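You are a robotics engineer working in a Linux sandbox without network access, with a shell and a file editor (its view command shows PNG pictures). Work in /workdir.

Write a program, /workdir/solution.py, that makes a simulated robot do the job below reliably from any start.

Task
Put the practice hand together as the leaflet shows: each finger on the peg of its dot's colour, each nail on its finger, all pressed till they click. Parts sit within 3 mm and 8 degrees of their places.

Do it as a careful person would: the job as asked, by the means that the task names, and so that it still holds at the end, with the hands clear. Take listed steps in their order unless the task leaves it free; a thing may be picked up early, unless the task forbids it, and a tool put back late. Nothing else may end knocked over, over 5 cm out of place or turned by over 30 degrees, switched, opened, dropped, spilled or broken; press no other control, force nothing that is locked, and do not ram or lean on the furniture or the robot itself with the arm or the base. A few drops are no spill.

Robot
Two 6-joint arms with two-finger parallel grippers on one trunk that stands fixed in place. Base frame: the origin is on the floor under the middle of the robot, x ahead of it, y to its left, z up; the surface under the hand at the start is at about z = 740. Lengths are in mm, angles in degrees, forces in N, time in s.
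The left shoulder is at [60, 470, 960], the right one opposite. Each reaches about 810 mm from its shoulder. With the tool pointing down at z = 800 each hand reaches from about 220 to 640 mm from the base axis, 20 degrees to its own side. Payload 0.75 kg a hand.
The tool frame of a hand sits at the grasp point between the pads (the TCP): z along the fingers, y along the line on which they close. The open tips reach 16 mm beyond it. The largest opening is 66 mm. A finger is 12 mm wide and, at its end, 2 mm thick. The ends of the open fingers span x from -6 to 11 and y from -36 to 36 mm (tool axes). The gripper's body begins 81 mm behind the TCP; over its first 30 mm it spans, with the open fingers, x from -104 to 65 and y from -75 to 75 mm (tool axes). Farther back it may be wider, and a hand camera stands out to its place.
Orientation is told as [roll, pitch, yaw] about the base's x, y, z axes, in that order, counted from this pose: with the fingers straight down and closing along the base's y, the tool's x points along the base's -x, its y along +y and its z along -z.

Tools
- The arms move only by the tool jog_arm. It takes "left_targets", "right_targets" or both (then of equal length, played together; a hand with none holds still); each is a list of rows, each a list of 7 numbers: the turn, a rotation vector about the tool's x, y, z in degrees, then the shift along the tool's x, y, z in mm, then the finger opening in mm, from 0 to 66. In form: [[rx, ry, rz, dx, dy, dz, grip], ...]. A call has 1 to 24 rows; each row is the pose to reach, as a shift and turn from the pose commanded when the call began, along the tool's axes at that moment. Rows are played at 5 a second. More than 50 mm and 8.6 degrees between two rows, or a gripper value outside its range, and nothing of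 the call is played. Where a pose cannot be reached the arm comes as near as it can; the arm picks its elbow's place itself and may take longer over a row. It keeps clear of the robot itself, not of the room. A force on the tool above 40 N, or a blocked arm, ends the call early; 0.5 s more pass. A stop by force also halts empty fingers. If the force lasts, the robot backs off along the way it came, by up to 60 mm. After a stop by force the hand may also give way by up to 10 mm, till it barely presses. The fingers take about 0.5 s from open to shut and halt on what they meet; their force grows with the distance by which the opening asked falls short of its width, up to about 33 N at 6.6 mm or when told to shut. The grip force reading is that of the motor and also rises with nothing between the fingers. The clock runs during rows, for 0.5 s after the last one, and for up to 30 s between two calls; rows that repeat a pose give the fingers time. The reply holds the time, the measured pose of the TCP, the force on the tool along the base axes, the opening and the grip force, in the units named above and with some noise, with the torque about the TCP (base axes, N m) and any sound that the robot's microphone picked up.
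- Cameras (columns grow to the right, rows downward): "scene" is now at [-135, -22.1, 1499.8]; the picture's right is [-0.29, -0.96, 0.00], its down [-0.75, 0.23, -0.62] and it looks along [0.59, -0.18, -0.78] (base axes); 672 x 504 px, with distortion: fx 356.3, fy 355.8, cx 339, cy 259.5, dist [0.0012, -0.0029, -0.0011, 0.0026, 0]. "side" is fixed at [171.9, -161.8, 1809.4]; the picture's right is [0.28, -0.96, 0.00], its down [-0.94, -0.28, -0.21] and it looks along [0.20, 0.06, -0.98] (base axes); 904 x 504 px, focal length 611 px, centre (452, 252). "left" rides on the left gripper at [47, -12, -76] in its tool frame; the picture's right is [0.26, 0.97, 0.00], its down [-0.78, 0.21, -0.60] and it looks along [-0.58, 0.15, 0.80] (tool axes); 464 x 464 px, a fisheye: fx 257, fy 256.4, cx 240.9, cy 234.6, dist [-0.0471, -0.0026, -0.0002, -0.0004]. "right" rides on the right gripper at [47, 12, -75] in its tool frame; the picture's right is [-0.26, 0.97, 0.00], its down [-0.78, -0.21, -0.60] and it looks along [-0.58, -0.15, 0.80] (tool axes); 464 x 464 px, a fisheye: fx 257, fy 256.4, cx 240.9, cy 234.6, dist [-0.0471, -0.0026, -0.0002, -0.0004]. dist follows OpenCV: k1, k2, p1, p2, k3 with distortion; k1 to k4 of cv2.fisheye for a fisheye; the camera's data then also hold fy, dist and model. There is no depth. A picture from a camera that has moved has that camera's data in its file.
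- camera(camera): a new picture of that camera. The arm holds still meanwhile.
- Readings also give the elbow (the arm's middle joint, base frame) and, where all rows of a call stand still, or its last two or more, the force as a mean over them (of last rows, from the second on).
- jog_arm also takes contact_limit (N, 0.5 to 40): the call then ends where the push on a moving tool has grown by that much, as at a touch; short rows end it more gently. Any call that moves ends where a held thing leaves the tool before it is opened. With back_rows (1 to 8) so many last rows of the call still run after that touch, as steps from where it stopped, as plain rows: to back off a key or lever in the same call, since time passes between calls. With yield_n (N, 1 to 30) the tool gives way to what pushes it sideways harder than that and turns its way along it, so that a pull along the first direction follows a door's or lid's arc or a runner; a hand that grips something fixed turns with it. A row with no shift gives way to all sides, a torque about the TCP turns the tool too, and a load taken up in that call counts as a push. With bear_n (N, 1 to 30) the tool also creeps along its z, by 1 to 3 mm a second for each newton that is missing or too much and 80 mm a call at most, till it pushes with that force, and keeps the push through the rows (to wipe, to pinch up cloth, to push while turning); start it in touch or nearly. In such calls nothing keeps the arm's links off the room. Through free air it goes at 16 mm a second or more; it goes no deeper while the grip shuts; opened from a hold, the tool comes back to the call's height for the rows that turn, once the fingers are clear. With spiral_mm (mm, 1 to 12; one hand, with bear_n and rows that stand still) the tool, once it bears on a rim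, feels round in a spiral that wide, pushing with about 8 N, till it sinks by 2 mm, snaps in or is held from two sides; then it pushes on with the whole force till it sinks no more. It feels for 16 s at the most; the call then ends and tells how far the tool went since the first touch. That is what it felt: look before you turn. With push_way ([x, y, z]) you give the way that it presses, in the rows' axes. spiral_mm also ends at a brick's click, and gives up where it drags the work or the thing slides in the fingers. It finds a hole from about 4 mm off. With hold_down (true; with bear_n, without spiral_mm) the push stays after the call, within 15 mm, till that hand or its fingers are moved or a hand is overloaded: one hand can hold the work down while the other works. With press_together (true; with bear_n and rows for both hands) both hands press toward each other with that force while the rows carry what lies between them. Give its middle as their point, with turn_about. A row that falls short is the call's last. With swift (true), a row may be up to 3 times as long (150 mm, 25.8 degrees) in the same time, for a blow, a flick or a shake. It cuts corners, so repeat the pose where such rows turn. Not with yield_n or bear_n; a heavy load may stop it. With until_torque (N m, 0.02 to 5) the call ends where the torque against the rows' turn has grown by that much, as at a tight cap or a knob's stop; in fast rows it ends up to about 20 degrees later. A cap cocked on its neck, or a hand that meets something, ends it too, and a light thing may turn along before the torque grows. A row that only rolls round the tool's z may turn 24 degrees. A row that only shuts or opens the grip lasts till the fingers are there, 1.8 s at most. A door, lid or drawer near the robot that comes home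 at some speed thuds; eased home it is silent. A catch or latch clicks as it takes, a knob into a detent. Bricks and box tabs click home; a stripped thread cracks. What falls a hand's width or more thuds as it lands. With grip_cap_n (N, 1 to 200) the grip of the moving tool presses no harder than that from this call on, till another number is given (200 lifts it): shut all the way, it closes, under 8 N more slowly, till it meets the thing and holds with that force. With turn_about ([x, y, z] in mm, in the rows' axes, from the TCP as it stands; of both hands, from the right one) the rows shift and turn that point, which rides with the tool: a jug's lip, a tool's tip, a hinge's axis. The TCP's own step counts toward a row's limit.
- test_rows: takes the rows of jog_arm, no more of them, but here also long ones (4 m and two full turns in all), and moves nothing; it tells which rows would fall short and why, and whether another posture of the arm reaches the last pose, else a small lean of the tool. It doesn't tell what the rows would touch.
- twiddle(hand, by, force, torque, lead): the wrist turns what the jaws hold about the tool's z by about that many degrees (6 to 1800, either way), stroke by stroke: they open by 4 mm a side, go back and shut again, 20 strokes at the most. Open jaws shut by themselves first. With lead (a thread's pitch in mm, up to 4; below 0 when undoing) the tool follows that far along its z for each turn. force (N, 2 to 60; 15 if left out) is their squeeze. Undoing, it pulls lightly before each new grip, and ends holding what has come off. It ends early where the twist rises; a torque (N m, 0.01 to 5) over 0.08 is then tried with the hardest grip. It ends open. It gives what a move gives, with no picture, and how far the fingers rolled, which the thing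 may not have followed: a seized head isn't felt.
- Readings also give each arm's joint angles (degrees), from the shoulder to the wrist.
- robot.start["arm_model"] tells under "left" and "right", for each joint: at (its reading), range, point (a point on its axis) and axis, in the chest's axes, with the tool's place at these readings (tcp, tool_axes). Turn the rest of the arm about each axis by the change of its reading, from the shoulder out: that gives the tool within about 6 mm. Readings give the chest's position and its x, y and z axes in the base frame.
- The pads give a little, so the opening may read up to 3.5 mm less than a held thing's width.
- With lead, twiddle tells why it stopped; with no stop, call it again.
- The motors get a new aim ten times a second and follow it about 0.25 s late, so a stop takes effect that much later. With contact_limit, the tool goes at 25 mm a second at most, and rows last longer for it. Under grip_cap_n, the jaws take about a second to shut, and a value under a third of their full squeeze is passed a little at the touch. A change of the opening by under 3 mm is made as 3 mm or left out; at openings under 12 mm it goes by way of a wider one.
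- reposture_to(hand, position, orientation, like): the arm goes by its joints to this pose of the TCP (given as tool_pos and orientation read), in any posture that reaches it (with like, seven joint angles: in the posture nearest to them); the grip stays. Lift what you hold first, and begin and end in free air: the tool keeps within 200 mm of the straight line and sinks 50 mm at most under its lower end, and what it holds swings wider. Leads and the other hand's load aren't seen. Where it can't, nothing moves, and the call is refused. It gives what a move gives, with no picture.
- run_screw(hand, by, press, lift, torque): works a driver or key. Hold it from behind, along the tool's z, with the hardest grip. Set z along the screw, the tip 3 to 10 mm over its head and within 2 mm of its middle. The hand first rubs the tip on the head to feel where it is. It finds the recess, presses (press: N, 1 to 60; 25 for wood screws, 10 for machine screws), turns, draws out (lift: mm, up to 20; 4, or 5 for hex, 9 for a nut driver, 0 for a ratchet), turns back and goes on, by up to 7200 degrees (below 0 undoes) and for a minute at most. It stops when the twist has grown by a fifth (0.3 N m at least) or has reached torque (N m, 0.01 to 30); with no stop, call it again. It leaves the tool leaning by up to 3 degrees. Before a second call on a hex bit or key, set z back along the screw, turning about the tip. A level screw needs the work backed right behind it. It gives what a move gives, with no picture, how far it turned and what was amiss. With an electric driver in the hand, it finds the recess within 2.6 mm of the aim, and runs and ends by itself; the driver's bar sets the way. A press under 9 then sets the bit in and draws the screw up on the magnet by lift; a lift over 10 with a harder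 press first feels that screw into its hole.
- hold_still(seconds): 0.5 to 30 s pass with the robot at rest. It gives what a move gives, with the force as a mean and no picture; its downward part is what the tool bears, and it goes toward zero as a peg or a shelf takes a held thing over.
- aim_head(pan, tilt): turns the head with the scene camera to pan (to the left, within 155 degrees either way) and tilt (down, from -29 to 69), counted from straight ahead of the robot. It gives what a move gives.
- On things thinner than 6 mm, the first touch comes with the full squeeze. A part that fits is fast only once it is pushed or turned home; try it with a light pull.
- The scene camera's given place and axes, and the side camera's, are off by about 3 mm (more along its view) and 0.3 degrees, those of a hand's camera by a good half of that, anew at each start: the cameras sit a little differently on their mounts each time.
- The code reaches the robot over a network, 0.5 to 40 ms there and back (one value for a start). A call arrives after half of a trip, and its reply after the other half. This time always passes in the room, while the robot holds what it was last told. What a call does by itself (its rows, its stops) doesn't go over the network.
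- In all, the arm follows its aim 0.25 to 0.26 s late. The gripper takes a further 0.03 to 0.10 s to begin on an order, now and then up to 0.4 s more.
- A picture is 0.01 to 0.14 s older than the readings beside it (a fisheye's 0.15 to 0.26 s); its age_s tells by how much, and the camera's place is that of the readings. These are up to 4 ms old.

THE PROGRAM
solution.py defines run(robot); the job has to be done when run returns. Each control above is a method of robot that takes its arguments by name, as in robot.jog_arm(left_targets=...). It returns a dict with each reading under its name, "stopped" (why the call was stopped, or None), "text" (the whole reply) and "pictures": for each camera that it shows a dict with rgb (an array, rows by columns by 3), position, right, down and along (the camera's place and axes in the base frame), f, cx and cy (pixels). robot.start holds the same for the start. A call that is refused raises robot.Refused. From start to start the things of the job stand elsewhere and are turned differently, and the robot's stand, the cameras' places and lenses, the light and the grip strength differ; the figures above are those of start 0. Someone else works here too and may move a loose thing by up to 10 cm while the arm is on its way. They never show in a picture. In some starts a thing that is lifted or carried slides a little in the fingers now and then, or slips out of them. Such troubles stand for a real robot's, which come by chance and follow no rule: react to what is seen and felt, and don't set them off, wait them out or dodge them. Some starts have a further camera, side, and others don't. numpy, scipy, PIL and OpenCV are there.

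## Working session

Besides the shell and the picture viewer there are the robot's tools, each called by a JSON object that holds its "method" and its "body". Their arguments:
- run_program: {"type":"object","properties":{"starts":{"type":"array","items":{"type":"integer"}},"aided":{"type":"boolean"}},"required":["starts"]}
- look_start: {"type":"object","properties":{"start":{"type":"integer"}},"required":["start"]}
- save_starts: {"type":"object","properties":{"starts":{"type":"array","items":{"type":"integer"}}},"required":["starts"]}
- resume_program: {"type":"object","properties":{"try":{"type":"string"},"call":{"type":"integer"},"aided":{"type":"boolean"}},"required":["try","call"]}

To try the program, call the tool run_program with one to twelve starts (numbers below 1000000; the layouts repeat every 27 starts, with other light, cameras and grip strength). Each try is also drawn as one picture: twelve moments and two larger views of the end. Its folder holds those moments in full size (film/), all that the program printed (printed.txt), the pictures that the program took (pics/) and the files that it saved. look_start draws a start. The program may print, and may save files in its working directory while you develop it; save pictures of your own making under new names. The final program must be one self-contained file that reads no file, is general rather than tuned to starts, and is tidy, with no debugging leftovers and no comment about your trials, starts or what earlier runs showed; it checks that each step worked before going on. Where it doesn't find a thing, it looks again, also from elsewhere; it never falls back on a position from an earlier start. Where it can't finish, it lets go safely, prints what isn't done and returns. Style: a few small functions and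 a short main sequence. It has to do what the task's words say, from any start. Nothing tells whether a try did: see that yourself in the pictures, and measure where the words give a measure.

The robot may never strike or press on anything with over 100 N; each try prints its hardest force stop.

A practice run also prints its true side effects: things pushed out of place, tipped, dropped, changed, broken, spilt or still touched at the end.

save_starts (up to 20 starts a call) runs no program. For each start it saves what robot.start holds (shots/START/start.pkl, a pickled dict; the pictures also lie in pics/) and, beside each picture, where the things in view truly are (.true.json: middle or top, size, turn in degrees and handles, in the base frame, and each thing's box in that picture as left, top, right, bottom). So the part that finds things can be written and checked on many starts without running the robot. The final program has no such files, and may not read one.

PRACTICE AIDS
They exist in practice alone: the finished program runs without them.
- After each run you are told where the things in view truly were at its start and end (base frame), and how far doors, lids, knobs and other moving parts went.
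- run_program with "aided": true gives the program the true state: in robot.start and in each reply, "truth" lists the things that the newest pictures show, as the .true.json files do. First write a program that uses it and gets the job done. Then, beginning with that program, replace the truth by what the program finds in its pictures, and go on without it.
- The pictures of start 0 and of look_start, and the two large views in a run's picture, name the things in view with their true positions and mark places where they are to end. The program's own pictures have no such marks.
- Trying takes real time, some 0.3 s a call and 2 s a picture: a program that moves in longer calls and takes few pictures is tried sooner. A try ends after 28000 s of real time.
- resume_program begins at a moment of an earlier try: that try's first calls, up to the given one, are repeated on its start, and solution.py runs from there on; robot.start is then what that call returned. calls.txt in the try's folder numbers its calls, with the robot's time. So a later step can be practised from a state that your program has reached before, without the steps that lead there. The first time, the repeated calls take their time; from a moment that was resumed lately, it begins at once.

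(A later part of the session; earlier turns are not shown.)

```bash
cd /workdir; ls; wc -l a_geo.py b_see.py c_arm.py d_find.py e_bench.py f_job.py dev.py; cat a_geo.py b_see.py
```

```text
a_geo.py
b_see.py
ba.py
ba_base.pkl
ba_base2.pkl
ba_base2_par.pkl
ba_fin.pkl
ba_fin_par.pkl
ba_hand.pkl
ba_jaw.pkl
ba_jaw2.pkl
ba_nail.pkl
ba_nail_par.pkl
build.sh
c_arm.py
cam.py
d_find.py
dev.py
e_bench.py
ed.py
f_job.py
fit.py
kin.py
lg.sh
lib0.py
model.py
off.py
old
ov.py
pics
runs
sheet.py
shots
shots.py
sl.py
solution.py
st.py
start0
t1.py
t10.py
t2.py
t3.py
t4.py
t5.py
t6.py
t7.py
t8.py
t9.py
v1.py
v2.py
view
vis.py
x1.py
x2.py
x3.py
x4.py
x5.py
x6.py
x7.py
x8.py
x9.py
y1.py
y2.py
y3.py
y4.py
z1.py
z2.py
z3.py
z4.py
z5.py
z6.py
zoom.py
  217 a_geo.py
  169 b_see.py
  213 c_arm.py
   56 d_find.py
  148 e_bench.py
  360 f_job.py
  110 dev.py
 1273 total
"""Put the practice hand together: five fingers on their pegs, then five nails.

Poses are 4 x 4 matrices, lengths mm, angles degrees. Things are found by
fitting their outlines to the hand cameras' pictures.
"""
import itertools

import cv2
import numpy as np
from numpy.linalg import inv, norm
from scipy.optimize import least_squares
from scipy.spatial.transform import Rotation

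TABLE = 740.0
PLATE = 14.0
PAD_X, TIP_Z = 3.3, 16.3
UP, DOWN = np.array([0, 0, 1.0]), np.diag([-1.0, 1.0, -1.0, 1.0])


class Trouble(Exception):
    """A step did not work."""


# ---------------------------------------------------------------- geometry

def twist(x=0, y=0, z=0, rx=0, ry=0, rz=0):
    pose = np.eye(4)
    pose[:3, :3] = cv2.Rodrigues(np.radians([rx, ry, rz]))[0]
    pose[:3, 3] = x, y, z
    return pose


def untwist(pose):
    return np.r_[pose[:3, 3], Rotation.from_matrix(pose[:3, :3]).as_rotvec(degrees=True)]


def place(pose, points):
    return np.asarray(points, float) @ pose[:3, :3].T + pose[:3, 3]


def frame(axes, origin):
    pose = np.eye(4)
    u, _, v = np.linalg.svd(np.array(axes, float).T)
    pose[:3, :3], pose[:3, 3] = u @ v, origin
    return pose


def level(pose):
    return twist(*pose[:3, 3], rz=heading(pose))


def unit(v):
    return v / np.maximum(norm(v, axis=-1, keepdims=True), 1e-12)


def heading(pose):
    return np.degrees(np.arctan2(pose[1, 0], pose[0, 0]))


def wrap(angle):
    return (angle + 180) % 360 - 180


# ------------------------------------------------------------------ shapes

GREY, SKIN = np.ones(3) / 3, np.array([1, 0, -1.0])

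# each of red, green and blue over their mean
COLOURS = {"white": (1.03, 1, .97), "yellow": (1.55, 1.22, .22), "green": (.62, 1.53, .85), "blue": (.5, .85, 1.65),
           "orange": (1.85, .82, .33), "pink": (1.36, .72, .91), "red": (1.93, .47, .59), "teal": (.33, 1.3, 1.36),
           "purple": (1, .6, 1.4), "skin": (1.3, .95, .74), "shade": (1.51, .92, .57)}
# length, half widths (root, nail bed, tip), seat on the plate (x, y, turn), peg colour, dot colour, its contrast
FINGERS = {
    "thumb": (63.0, (10.37, 9.46, 9.08), (31.0, 54.85, -58.4), GREY, "white", (-.7, 0, 1)),
    "index": (76.8, (9.07, 8.16, 7.67), (-16.33, 24.3, -20.2), (.5, .5, -1), "yellow", (0, .7, -1)),
    "middle": (88.7, (9.11, 8.22, 7.69), (-21.18, 1.7, -3.8), (-.7, 1, -.3), "green", (-1, .6, 0)),
    "ring": (81.9, (8.84, 8.0, 7.47), (-19.42, -21.4, 11.9), (-1, 0, 1), "blue", (-1, 0, .7)),
    "little": (66.8, (7.94, 7.25, 6.57), (-11.57, -43.05, 28.1), (1, -.4, -.6), "orange", (.7, -.6, -.6)),
}
# its finger, half width, contrast
NAILS = {
    "white": ("middle", 8.0, (-1, .8, 2)),
    "pink": ("index", 8.0, (.4, -1.4, 1)),
    "red": ("thumb", 9.27, (1, -.7, -.5)),
    "teal": ("little", 6.76, (-1, .5, .5)),
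    "purple": ("ring", 7.56, (.2, -1.3, 1.1)),
}
ROOT_TO_PEG, TIP_TO_SLOT, BED, TAB = 14.45, 12.1, 11.57, 6.8
DOT, NAIL_TOP = (-10.6, 0, 17.0), (-6, 0, 4)


class Piece:
    """A convex body, or a flat mark that faces one way.

    Its edge is sought where `colour` falls off; it hides pieces of no higher layer.
    """

    def __init__(self, corners, colour=None, layer=1.0, face=(0, 0, 0)):
        self.corners = np.vstack(corners).astype(float)
        self.colour = None if colour is None else np.array(colour, np.float32)
        self.layer, self.face = layer, np.array(face)

    def moved(self, pose, lift=0):
        return Piece([place(pose, self.corners)], self.colour, self.layer + lift, pose[:3, :3] @ self.face)

    def shows_to(self, eye):
        return not self.face.any() or unit(eye - self.corners[0]) @ self.face > .25


def at_height(outline, z):
    return np.c_[outline, np.full(len(outline), z)]


def across(x, section):
    return np.c_[np.zeros(len(section)) + x, section]


def oblong(a, b, z, radius=0):
    t = np.linspace(0, np.pi / 2, 6 if radius else 1)
    corner = np.c_[a - radius + radius * np.cos(t), b - radius + radius * np.sin(t)]
    return at_height(np.vstack([corner * s for s in itertools.product((1, -1), repeat=2)]), z)


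def oval(a, b, power=2):
    t = np.arange(32) * np.pi / 16
    circle = np.c_[np.cos(t), np.sin(t)]
    return np.sign(circle) * np.abs(circle) ** (2 / power) * (a, b)


def seat_on_base(name):
    if name in NAILS:
        return seat_on_base(NAILS[name][0]) @ seat_on_finger(name)
    x, y, turn = FINGERS[name][2]
    return twist(x, y, .9, rz=turn)


def seat_on_finger(name):
    return twist(TIP_TO_SLOT - FINGERS[NAILS[name][0]][0] - .45, 0, BED + .2)


def base_shape():
    """Origin: the middle of the plate's top; x towards the wrist."""
    palm = []
    for x, y, z, a, b, skew, bow in [
            (-19.2, -6.5, 7.8, 39.1, 5.1, 1.1, 9.8), (-9.8, -8.7, 8.0, 42.1, 13.5, 2.5, 2.6),
            (-7.8, -8.9, 8.1, 42.4, 17.2, 2.6, 3.6), (16.0, -8.2, 8.9, 44.7, 19.7, -1.0, -2.1),
            (40.4, -8.1, 10.1, 43.8, 21.1, 0.0, -4.9), (67.1, -6.7, 12.0, 39.5, 21.2, -1.5, -2.5),
            (91.1, -4.1, 14.1, 28.1, 20.4, 1.0, -0.3)]:
        u, v = oval(1, b, 3.36).T
        palm.append(np.c_[x - skew * u + bow * u * u, y + a * u, np.maximum(z + v, 0)])
    wrist = oval(29.0, 19.2, 2.62) + (-4.2, 17.5)
    stump = [place(twist(x, y, z, rz=turn), across(0, oval(a, b, 3.53))) for x, y, z, a, b, turn in
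             [(32.9, 53.5, 8.8, 10.5, 8.3, -58), (52.7, 19.3, 13.8, 21.9, 11.2, -46.3)]]
    pegs = [Piece([oblong(10.43, 2.42, -.9), oblong(10.43, 2.42, 7)], FINGERS[name][3])
            .moved(seat_on_base(name) @ twist(-ROOT_TO_PEG)) for name in FINGERS]
    return moved([Piece([oblong(125, 125, 0, 17.8), oblong(125, 125, -12, 17.8)], -GREY, 0),
                  Piece(palm, SKIN), Piece(stump, SKIN), Piece([across(75, wrist), across(116, wrist)], SKIN),
                  Piece([across(116, wrist * 1.04), across(124, wrist * 1.04)])], np.diag([.991] * 3 + [1])) + pegs


def finger_shape(name):
    """Origin: under the root; the tip lies towards -x."""
    length, (root, bed, tip), *_, dot = FINGERS[name]
    t = np.linspace(-np.pi / 2, np.pi / 2, 13)

    def ring(x, a, height, inset=0):
        return across(x, oval(a - inset, height / 2 - inset, 3.36) + (0, height / 2))

    def plan(k, z):
        end = np.c_[-length + tip * (.954 - (k - .046) * np.cos(t)), tip * k * np.sin(t)]
        return at_height(np.vstack([end, [(22 - length, bed * k), (22 - length, -bed * k)]]), z)

    return [Piece([ring(0, root, 17.68, 1.2), ring(-1.5, root, 17.68), ring(19.5 - length, bed, 15.1)], SKIN),
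            Piece([plan(.6, 0), plan(.9, 1.5), plan(1, 5), plan(1, BED - 1.44), plan(.915, BED)], SKIN),
            Piece([at_height(oval(4.07, 4.07), 0) + DOT], dot, 1.5, UP),
            Piece([oblong(3.62, 1.73, BED) + (TIP_TO_SLOT - length, 0, 0)], -GREY, 1.5, UP),
            Piece([oblong(10.6, 2.6, 0) - (ROOT_TO_PEG, 0, 0)], -GREY, 1.5, -UP)]


def nail_shape(name):
    """Origin: on the underside at the tab; x towards the finger's root."""
    _, half, colour = NAILS[name]
    shell = []
    for x, w, h in [(-19.2, .145, 2.19), (-18.4, .352, 3.35), (-16.1, .627, 4.19), (-11.6, .889, 4.17),
                    (-5.7, .997, 4.07), (.35, 1, 3.95), (5.35, .888, 3.48), (7.3, .676, 3.23), (8.1, .455, 1.96)]:
        shell += [across(x, oval(w * half, h - 1.54, 1.86)[:17] + (0, 1.54)), [(x, w * half, 0), (x, -w * half, 0)]]
    return [Piece(shell, colour)]


def jaw_shape(width, colour=None):
    """Both jaws, in the tool frame."""
    jaw = np.array([(-1.8, 0, 16.3), (8.4, .1, 16.3), (0, 2, 16.3), (8, 2.6, 16.3), (16.7, 10.3, -19),
                    (17.8, 23.8, -32.8), (-26.9, 7.1, -52.6), (1.4, 50.6, -60.7), (29.2, 23.1, -48.9),
                    (16.3, 44.6, -49.3), (-12.4, 8.4, -76.9), (1.6, 30.7, -77.1), (16.1, 38.4, -64.5),
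                    (15.9, 10.4, -33.1)]) + (0, width / 2, 0)
    return [Piece([part * (1, side, 1)], colour, 9) for side in (1, -1) for part in (jaw[:8], jaw[6:])]


def moved(shape, pose, lift=0):
    return [piece.moved(pose, lift) for piece in shape]


def holder_shape(rack):
    """The strip with its posts and the nails that are on them. Origin: on the middle post."""
    shape = [Piece([oblong(23.7, 104.6, -18.8)], GREY, 0), Piece([oblong(3, 110, -19) - (24, 0, 0)], None, 0)]
    for name, post in zip(rack, POSTS):
        top = nail_shape(name) if name else [Piece([oblong(3.6, 1.7, 0)], -GREY)]
        shape += moved([Piece([oblong(6, 4, -19), oblong(6, 4, 0)], None, .5)] + top, post)
    return shape


BASE = base_shape()
SHAPES = {**{name: finger_shape(name) for name in FINGERS}, **{name: nail_shape(name) for name in NAILS}}
SEATS = {name: seat_on_base(name) for name in SHAPES}
POSTS = [twist(y=y) for y in range(-80, 81, 40)]


# ------------------------------------------------------------------ seeing

def rim(points):
    """The points of a convex body that make up its outline, in order."""
    rays = unit(points)
    axis = unit(rays.mean(0))
    for _ in range(20):
        widest = rays[(rays @ axis).argmin()]
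        if widest @ axis > .1:
            break
        axis = unit(axis + .2 * widest)
    side = unit(np.cross(axis, (.3, .5, .1)))
    flat = points @ np.array([side, np.cross(axis, side)]).T / np.maximum(points @ axis, 1e-3)[:, None]
    return points[cv2.convexHull(flat.astype(np.float32), returnPoints=False)[:, 0]]


def cone(outline):
    """Inward normals of the planes through the camera and an outline's sides."""
    normals = unit(np.cross(outline, np.roll(outline, -1, 0)))
    return normals * np.sign((normals @ outline.mean(0)).sum())


class View:
    """A picture, the pose of its camera, and what is known to stand in its way."""

    def __init__(self, picture):
        self.pose = frame([picture[k] for k in ("right", "down", "along")], picture["position"])
        self.focal = np.array([picture["f"], picture.get("fy", picture["f"])])
        self.centre = np.array([picture["cx"], picture["cy"]])
        self.dist = np.array(picture.get("dist", np.zeros(5)), float)
        self.fisheye = picture.get("model") == "fisheye"
        self.hiding = []
        image = picture["rgb"].astype(np.float32)
        image *= 135 / max(30, np.percentile(image[::4, ::4].mean(2), 88))
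        some = image[::4, ::4].reshape(-1, 3)
        light = some.mean(1)
        grey = some[(light > 45) & (light < 220) & (np.ptp(some, axis=1) < .25 * light)]
        self.image = image / np.median(grey / grey.mean(1, keepdims=True), 0) if len(grey) > 50 else image

    def project(self, points):
        """Pixels of points given in the camera's frame."""
        k = self.dist
        if self.fisheye:
            r = norm(points[..., :2], axis=-1, keepdims=True) + 1e-12
            t = np.arctan2(r, points[..., 2:])
            flat = points[..., :2] / r * t * np.polyval([*k[3::-1], 1], t * t)
        else:
            flat = points[..., :2] / points[..., 2:]
            r = (flat * flat).sum(-1, keepdims=True)
            flat = flat * (np.polyval([k[4], k[1], k[0], 1], r) + 2 * flat @ k[[3, 2], None]) + r * k[[3, 2]]
        return flat * self.focal + self.centre

    def pixels(self, points):
        return self.project(place(inv(self.pose), points))

    def look_up(self, pixels, image=None):
        image = self.image if image is None else image
        return cv2.remap(image, pixels.astype(np.float32), None, cv2.INTER_LINEAR)

    def colours(self, point):
        """How far the colour at a point is from each of those that are known."""
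        rgb = np.median(self.look_up(self.pixels(point + at_height(oval(1.5, 1.5), 0))[None])[0], 0) + 1
        return {name: norm(rgb / rgb.mean() - colour) for name, colour in COLOURS.items()}

    def covers(self, shape, points):
        """Which of these points lie within a shape's outline."""
        camera, covered = inv(self.pose), np.zeros(len(points), bool)
        for piece in moved(shape, camera):
            covered |= (place(camera, points) @ cone(rim(piece.corners)).T).min(1) > 0
        return covered

    def shows(self, colour, point):
        """Whether a point is in plain view and has this colour."""
        distances = self.colours(point)
        return not self.covers(self.hiding, [point])[0] and min(distances, key=distances.get) == colour

    def in_sight(self, points, pixels):
        size = self.image.shape[1::-1]
        ahead = unit(points)[..., 2] > (.5 if self.fisheye else .1)
        return ahead & (pixels > 4).all(-1) & (pixels < np.subtract(size, 5)).all(-1)

    def outline(self, shape, pose, gap=3.0):
        """Unhidden points on a shape's outline: own coordinates, pixels, outward normals, colours."""
        camera, eye = inv(self.pose), place(inv(pose), self.pose[:3, 3])
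        shape = [piece for piece in shape if piece.shows_to(eye)]
        pieces = moved(shape, camera @ pose) + moved(self.hiding, camera)
        rims = [rim(piece.corners) for piece in pieces]
        cones = [cone(corners) for corners in rims]
        found = [(np.zeros((0, 3)), np.zeros((0, 2)), np.zeros((0, 2)), np.zeros((0, 3)))]
        for k, piece in enumerate(shape):
            if piece.colour is None:
                continue
            a, b = rims[k], np.roll(rims[k], -1, 0)
            arcs = np.arccos(np.clip((unit(a) * unit(b)).sum(1), -1, 1))
            ends = np.cumsum(arcs)
            count = max(8, int(ends[-1] * self.focal[0] / gap))
            along = (np.arange(count) + .5) * ends[-1] / count
            side = np.searchsorted(ends, along)
            left = ends[side] - along
            near_a = np.sin(left) / norm(a[side], axis=1)
            near_b = np.sin(arcs[side] - left) / norm(b[side], axis=1)
            points = a[side] + (near_b / (near_a + near_b))[:, None] * (b - a)[side]
            rays, inward = unit(points), cones[k][side]
            pixels = self.project(points)
            normals = unit(self.project(rays + 1e-3 * np.cross(inward, rays)) - pixels)[:, ::-1] * (1, -1)
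            normals *= np.sign(((self.project(rays - 1e-3 * inward) - pixels) * normals).sum(1))[:, None]
            seen = self.in_sight(points, pixels)
            for m, other in enumerate(pieces):
                if m != k and other.layer >= piece.layer:
                    seen &= (rays @ cones[m].T).min(1) < -(4 if other.layer > 8 else 2) / self.focal[0]
            found.append((place(inv(camera @ pose), points[seen]), pixels[seen], normals[seen],
                          np.tile(piece.colour, (seen.sum(), 1))))
        return [np.vstack(column) for column in zip(*found)]

    def edges(self, pixels, normals, colours, reach):
        """How far out along each normal the nearest clear edge lies, and whether there is one."""
        steps = np.arange(-reach - 1, reach + 1.01, .5)
        line = pixels[:, None] + steps[:, None] * normals[:, None]
        sideways = normals[:, None, ::-1] * (-1, 1)
        value = (sum(self.look_up(line + k * sideways) for k in (-1, 0, 1)) * colours[:, None]).sum(2) / 3
        fall, steps = (value[:, :-4] + value[:, 1:-3] - value[:, 3:-1] - value[:, 4:]) / 3, steps[2:-2]
        rows = np.arange(len(fall))
        best = np.clip((fall * np.exp(-.5 * (steps / reach) ** 2)).argmax(1), 1, len(steps) - 2)
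        for _ in range(2):
            best = np.clip(best + fall[rows[:, None], best[:, None] + (-1, 0, 1)].argmax(1) - 1, 1, len(steps) - 2)
        before, peak, after = (fall[rows, best + k] for k in (-1, 0, 1))
        finer = np.clip(.5 * (before - after) / np.minimum(before - 2 * peak + after, -1e-6), -1, 1)
        return steps[best] + .5 * finer, (peak >= np.maximum(before, after)) & (peak > 5)

    def fit(self, shape, guess, doubt, reaches=(6, 4, 3, 2, 2)):
        """The pose that lays a shape's outline on the picture, and the share of the outline that agrees."""
        pose, camera, firmness = guess, inv(self.pose), np.diag(1 / np.square(doubt))
        nudges = [twist(*row) for row in np.eye(6) * .01]
        for reach in reaches:
            points, pixels, normals, colours = self.outline(shape, pose)
            if len(points) < 12:
                return guess, 0.0
            offsets, clear = self.edges(pixels, normals, colours, reach)

            def misses(trial):
                return (((self.project(place(camera @ trial, points)) - pixels) * normals).sum(1) - offsets)[clear]

            for round_ in range(4):
                miss = misses(pose)
                slope = np.array([misses(pose @ nudge) - miss for nudge in nudges]) / .01
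                weighted = slope / (1 + (miss / max(.4, reach / (3 + 2 * round_))) ** 2)
                pull = weighted @ miss + firmness @ untwist(inv(guess) @ pose)
                pose = pose @ twist(*-np.linalg.solve(weighted @ slope.T + firmness, pull))
        return pose, (np.abs(misses(pose)) < 1).sum() / len(points)

    def search(self, shape, guess, span, turns=(0,), step=1.5):
        """The best of a grid of level poses round a guess."""
        grid = np.arange(-span, span + .1, step)
        shifts = at_height(np.array(list(itertools.product(grid, grid))), 0)
        soft = cv2.GaussianBlur(self.image, (0, 0), 1.5)
        middle = np.vstack([piece.corners for piece in shape]).mean(0)
        best = (-np.inf, guess)
        for turn in turns:
            pose = guess @ twist(*middle, rz=turn) @ twist(*-middle)
            points, _, normals, colours = self.outline(shape, pose, 7)
            if len(points):
                pixels = self.pixels(place(pose, points + shifts[:, None]))
                fall = self.look_up(pixels - 2.5 * normals, soft) - self.look_up(pixels + 2.5 * normals, soft)
                score = np.clip((fall * colours).sum(2), -10, 25).sum(1) / (len(points) + 10)
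                if score.max() > best[0]:
                    best = score.max(), pose @ twist(*shifts[score.argmax()])
        return best[1]
```

```bash
cd /workdir; cat c_arm.py d_find.py
```

```text
# ------------------------------------------------------------------ moving

class Link:
    """The robot's controls. It counts the parts heard to click in, less those heard to come loose."""

    def __init__(self, robot):
        self.robot, self.start, self.clicks = robot, robot.start, 0

    def call(self, control, **arguments):
        try:
            reply = getattr(self.robot, control)(**arguments)
        except self.robot.Refused as refusal:
            raise Trouble("refused: %s" % refusal)
        sounds = " ".join(line for line in reply["text"].splitlines() if line.startswith("heard"))
        self.clicks += sounds.count("snap") - sounds.count("pop")
        return reply

    def picture(self, camera):
        return View(self.call("camera", camera=camera)["pictures"][camera])


class Arm:
    """One arm: its kinematics, the errors of its joint readings and the slack of its joints."""

    JOINTS = [0, 1, 3, 4, 5, 6]
    STIFFNESS = np.array([260, 260, 315, 85, 85, 85]) * 1000 * np.radians(1) ** 2

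    def __init__(self, link, name):
        self.link, self.name = link, name
        start, model = link.start, link.start["arm_model"][name]
        chest = frame(start["chest axes"], start["chest position"])
        self.zero = np.array(model["at"])[self.JOINTS]
        self.limits = np.array(model["range"])[self.JOINTS].T
        self.points = place(chest, model["point"])[self.JOINTS]
        self.axes = unit(np.array(model["axis"])[self.JOINTS] @ chest[:3, :3].T)
        self.home = chest @ frame(model["tool_axes"], model["tcp"])
        self.shoulder = self.points[1]
        self.read(start)
        self.aim, self.grip = self.q, 66.0
        self.mount = inv(self.forward(self.q)) @ View(start["pictures"][name]).pose
        self.offset, self.trim, self.slack = np.zeros(6), np.zeros(6), np.array([.13, .1, .03, .13, .2, .13])
        self.hold, self.calibrated = None, False
        self.relax()

    def forward(self, q, slopes=False):
        pose, points, axes = np.eye(4), [], []
        for point, axis, angle in zip(self.points, self.axes, q - self.zero):
            points.append(place(pose, point))
            axes.append(pose[:3, :3] @ axis)
            turn = twist(*point, *axis * angle)
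            turn[:3, 3] = place(turn, -point)
            pose = pose @ turn
        pose = pose @ self.home
        if slopes:
            return pose, np.c_[np.radians(np.cross(axes, pose[:3, 3] - points)), axes].T
        return pose

    def solve(self, goal, q=None):
        """Joint angles for a pose; without a first guess, those of the elbow-up posture."""
        if q is None:
            wrist = place(goal, (0, 0, -200)) - self.shoulder
            bearing = np.degrees(np.arctan2(wrist[1], wrist[0])) * self.axes[0, 2]
            q = np.array([bearing, 20, 80, 0, 80, wrap(bearing - heading(goal @ DOWN) * self.axes[0, 2])])
        scale = np.array([1, 1, 1, 3.5, 3.5, 3.5])
        for _ in range(40):
            pose, slope = self.forward(q, True)
            error = np.r_[goal[:3, 3] - pose[:3, 3], untwist(goal @ inv(pose))[3:]] * scale
            if norm(error) < 1e-3:
                break
            slope = slope * scale[:, None]
            step = np.linalg.solve(slope.T @ slope + 1e-3 * np.eye(6), slope.T @ error)
            q = q + step * min(1, 20 / np.abs(step).max())
        return q

    def read(self, reply):
        self.reply = reply
        pose = twist(*reply[self.name + "_tool_pos"])
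        pose[:3, :3] = Rotation.from_euler("xyz", reply[self.name + "_orientation"], degrees=True).as_matrix()
        self.q = self.solve(pose @ DOWN, np.array(reply[self.name + "_joint angles"])[self.JOINTS])
        self.width = reply[self.name + "_gripper_width"]
        self.force = np.array(reply[self.name + "_force"])

    @property
    def pose(self):
        return self.forward(self.q + self.offset)

    def play(self, aims, rest=1):
        """Send the motors through these joint angles, the tool going straight from one to the next."""
        path, last = [], self.aim
        for aim in aims:
            a, b = self.forward(last)[:3, 3], self.forward(aim)[:3, 3]
            turn = max(norm(self.forward(q, True)[1][3:] @ (aim - last)) for q in np.linspace(last, aim, 3))
            count = int(max(norm(b - a) / 46, turn / 8)) + 1
            for share in np.arange(1, count + 1) / count:
                path.append(self.forward(last + (aim - last) * share))
                path[-1][:3, 3] = a + (b - a) * share
            last = aim
        path += path[-1:] * rest
        for first in range(0, len(path), 24):
            poses, origin = path[first:first + 24], inv(self.forward(self.aim))
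            if not self.jog([np.roll(untwist(origin @ pose), 3) for pose in poses]):
                return False
            self.aim = self.solve(poses[-1], self.q)
        return True

    def jog(self, rows, **options):
        """Play rows; whether they ran to their end."""
        targets = [[*map(float, row), float(self.grip)] for row in rows]
        self.read(self.link.call("jog_arm", **{self.name + "_targets": targets}, **options))
        if self.reply["stopped"]:
            self.aim = self.q
        if self.hold is not None and self.width < 9:
            self.hold = None
            raise Trouble("the part slipped out of the jaws")
        return not self.reply["stopped"]

    def stretch(self, pose):
        return norm(place(pose, (0, 0, -200)) - self.shoulder)

    def reaches(self, pose, stretch=585):
        """Whether a pose lies comfortably inside the arm's range."""
        if not 200 < self.stretch(pose) < stretch:
            return False
        q = self.solve(pose)
        return (norm(untwist(inv(pose) @ self.forward(q))) < .1 and q[4] > 20 and abs(q[3]) < 70
                and (np.abs(q - self.limits) > (5, 3, 5, 10, 10, 15)).all() and (q == q.clip(*self.limits)).all())

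    def drawn_in(self, pose):
        """A pose, brought nearer to the shoulder if it is out of reach."""
        out = place(pose, (0, 0, -200)) - self.shoulder
        excess = max(0, norm(out[:2]) - np.sqrt(585 ** 2 - out[2] ** 2))
        return twist(*-unit(out[:2]) * excess) @ pose

    def joints_for(self, goal):
        near = norm(untwist(inv(self.pose) @ goal)[3:]) < 20 and norm(self.pose[:3, 3] - goal[:3, 3]) < 100
        q = self.solve(goal, self.q + self.offset if near else None)
        if norm(untwist(inv(goal) @ self.forward(q))) > .1 or q[2] < 8:
            raise Trouble("a pose is out of reach")
        return q - self.offset

    def bearing(self, q, force):
        """The turn of each motor's aim that adds an upward force at the tool."""
        return self.forward(q, True)[1][2] * force / self.STIFFNESS

    def lead(self, q, way=0):
        """How far the motors have to aim beyond the joints to bear the arm, and to move each joint a given way."""
        sag = self.bearing(q, 10.6) * (1, 1, 1, .3, .3, .3)
        return sag + self.trim + way * (self.slack + .62 * np.abs(sag))

    def move(self, goal, pace=99.0, last=1.0, via=(), touching=False):
        """Go straight to a pose, taking up the joints' slack first; pace and last step in degrees a row."""
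        stations = [self.q] + [self.joints_for(pose) for pose in via]
        start, q = stations[-1], self.joints_for(goal)
        way = np.clip((q - start) / .1, -1, 1)
        aims = [station + self.lead(station) for station in stations[1:] for _ in range(2)]
        aims += list(np.linspace(aims[-1] if via else self.aim, start + self.lead(start, way), 4 if pace < 2 else 2)[1:])
        total = left = np.abs(q - start).max() + 1e-6
        while left > 0:
            left = max(0, left - min(pace, max(last, .45 * left)))
            station = q - (q - start) * left / total
            aims.append(station + self.lead(station, way))
        if not self.play(aims):
            raise Trouble("the %s arm met something" % self.name)
        short = np.clip(q - self.q, -.5, .5) * (np.abs(q - start) > .1) * (last < 1 and not touching)
        self.trim = np.clip(self.trim + .2 * short, -1, 1)
        self.slack = np.clip(self.slack + .15 * way * short, -.2, .5)

    def creep(self, goal, within=.5):
        """Move slowly, again and again, till the jaws' tips are where they should be; how far off they stay."""
        for left in range(7, -1, -1):
            miss = norm((place(self.pose, (0, 0, TIP_Z)) - place(goal, (0, 0, TIP_Z))) * (1, 1, .6))
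            if not left or miss < within * (1 + (left < 4)) and norm(untwist(inv(goal) @ self.pose)[3:]) < 1:
                return miss
            self.move(goal, .6, .12)

    def press(self, forces):
        """Push straight down, harder and harder, till something clicks."""
        start, clicks = self.aim, self.link.clicks
        for force in forces:
            steady = self.play([start + self.bearing(self.q, less - force) for less in (3, 0)], 2)
            if self.link.clicks > clicks or not steady:
                break
        self.play([self.q + self.lead(self.q)])

    def feel(self):
        """Bear down lightly and feel round for a hole."""
        if self.jog(np.zeros((3, 6)), bear_n=7, spiral_mm=3):
            self.relax()

    def relax(self):
        """Aim the motors at where the arm is."""
        aim = self.q + self.lead(self.q)
        pose = self.forward(aim) @ DOWN
        turn = Rotation.from_matrix(pose[:3, :3]).as_euler("xyz", degrees=True)
        self.read(self.link.call("reposture_to", hand=self.name, position=pose[:3, 3].tolist(),
                                 orientation=turn.tolist(), like=list(self.reply[self.name + "_joint angles"])))
        self.aim = aim

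    def rise(self, height):
        self.move(twist(z=height) @ self.pose, .6, .2, touching=True)

    def open(self, width):
        self.grip = width
        if not self.jog(np.zeros((4, 6))):
            raise Trouble("the jaws met something")

    def look(self):
        view = self.link.picture(self.name)
        view.pose = self.pose @ self.mount
        view.hiding = moved(jaw_shape(self.width), self.pose)
        return view


# ----------------------------------------------------------------- finding

STEP = 2.0
GRID = np.stack(np.meshgrid(np.arange(180, 860, STEP), np.arange(-900, 480, STEP), indexing="ij"), -1)


def flatten(view):
    """A picture laid flat on the table."""
    points = place(inv(view.pose), np.dstack([GRID, np.full(GRID.shape[:2], TABLE + 9)]))
    pixels = view.project(points)
    return view.look_up(pixels) * view.in_sight(points, pixels)[..., None]


def patches(mask):
    mask = cv2.morphologyEx(mask.astype(np.uint8), cv2.MORPH_CLOSE, np.ones((3, 3)))
    rims = cv2.findContours(mask, cv2.RETR_EXTERNAL, cv2.CHAIN_APPROX_NONE)[0]
    return [GRID[c[:, 0, 1], c[:, 0, 0]].astype(np.float32) for c in rims if len(c) > 12]


def skin_patches(flat):
    """The pose of the middle, and the length, of each patch of skin that is a finger's size."""
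    red, green, blue = flat.transpose(2, 0, 1)
    found = []
    for patch in patches((red - blue > .22 * flat.mean(2) + 6) & (green > blue)):
        middle, (a, b), turn = cv2.minAreaRect(patch)
        if 22 < max(a, b) < 115 and 9 < min(a, b) < 42:
            found.append((twist(*middle, TABLE, rz=turn + 90 * (b > a)), max(a, b)))
    return found


def rectangle(light, depth, width):
    """Where a map best steps up into a rectangle on all four sides: the step, and the pose."""
    best = (-np.inf, None)
    a, b = round(depth / STEP / 2), round(width / STEP / 2)
    for turn in range(-60, 61, 3):
        warp = cv2.getRotationMatrix2D(np.array(light.shape[::-1]) / 2, -turn, 1) + [[0, 0, 0], [0, 0, 150]]
        turned = cv2.warpAffine(light, warp, (light.shape[1], light.shape[0] + 300), borderMode=cv2.BORDER_REPLICATE)
        bands = (cv2.blur(turned, (2 * b - 5, 3)), a, 0), (cv2.blur(turned, (3, 2 * a - 5)), b, 1)
        steps = np.min([np.roll(band, side * (half - 3), axis) - np.roll(band, side * (half + 3), axis)
                        for band, half, axis in bands for side in (1, -1)], 0)
        _, step, _, cell = cv2.minMaxLoc(steps)
        if step > best[0]:
            cell = cv2.invertAffineTransform(warp) @ (*cell, 1)
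            best = step, twist(*GRID[0, 0] + cell[::-1] * STEP, TABLE, rz=turn)
    return best


def leaflet_foot(light):
    """The middle of the standing leaflet's front edge; x points behind it."""
    for patch in sorted(patches((light > 1.3) & (GRID[..., 0] > 450)), key=cv2.contourArea)[::-1]:
        left, right = (patch[(patch @ (-1.5, side)).argmax()] for side in (1, -1))
        if 350 < norm(left - right) < 480:
            return twist(*(left + right) / 2, TABLE, rz=np.degrees(np.arctan2(*(left - right) * (-1, 1))))
    return None
```

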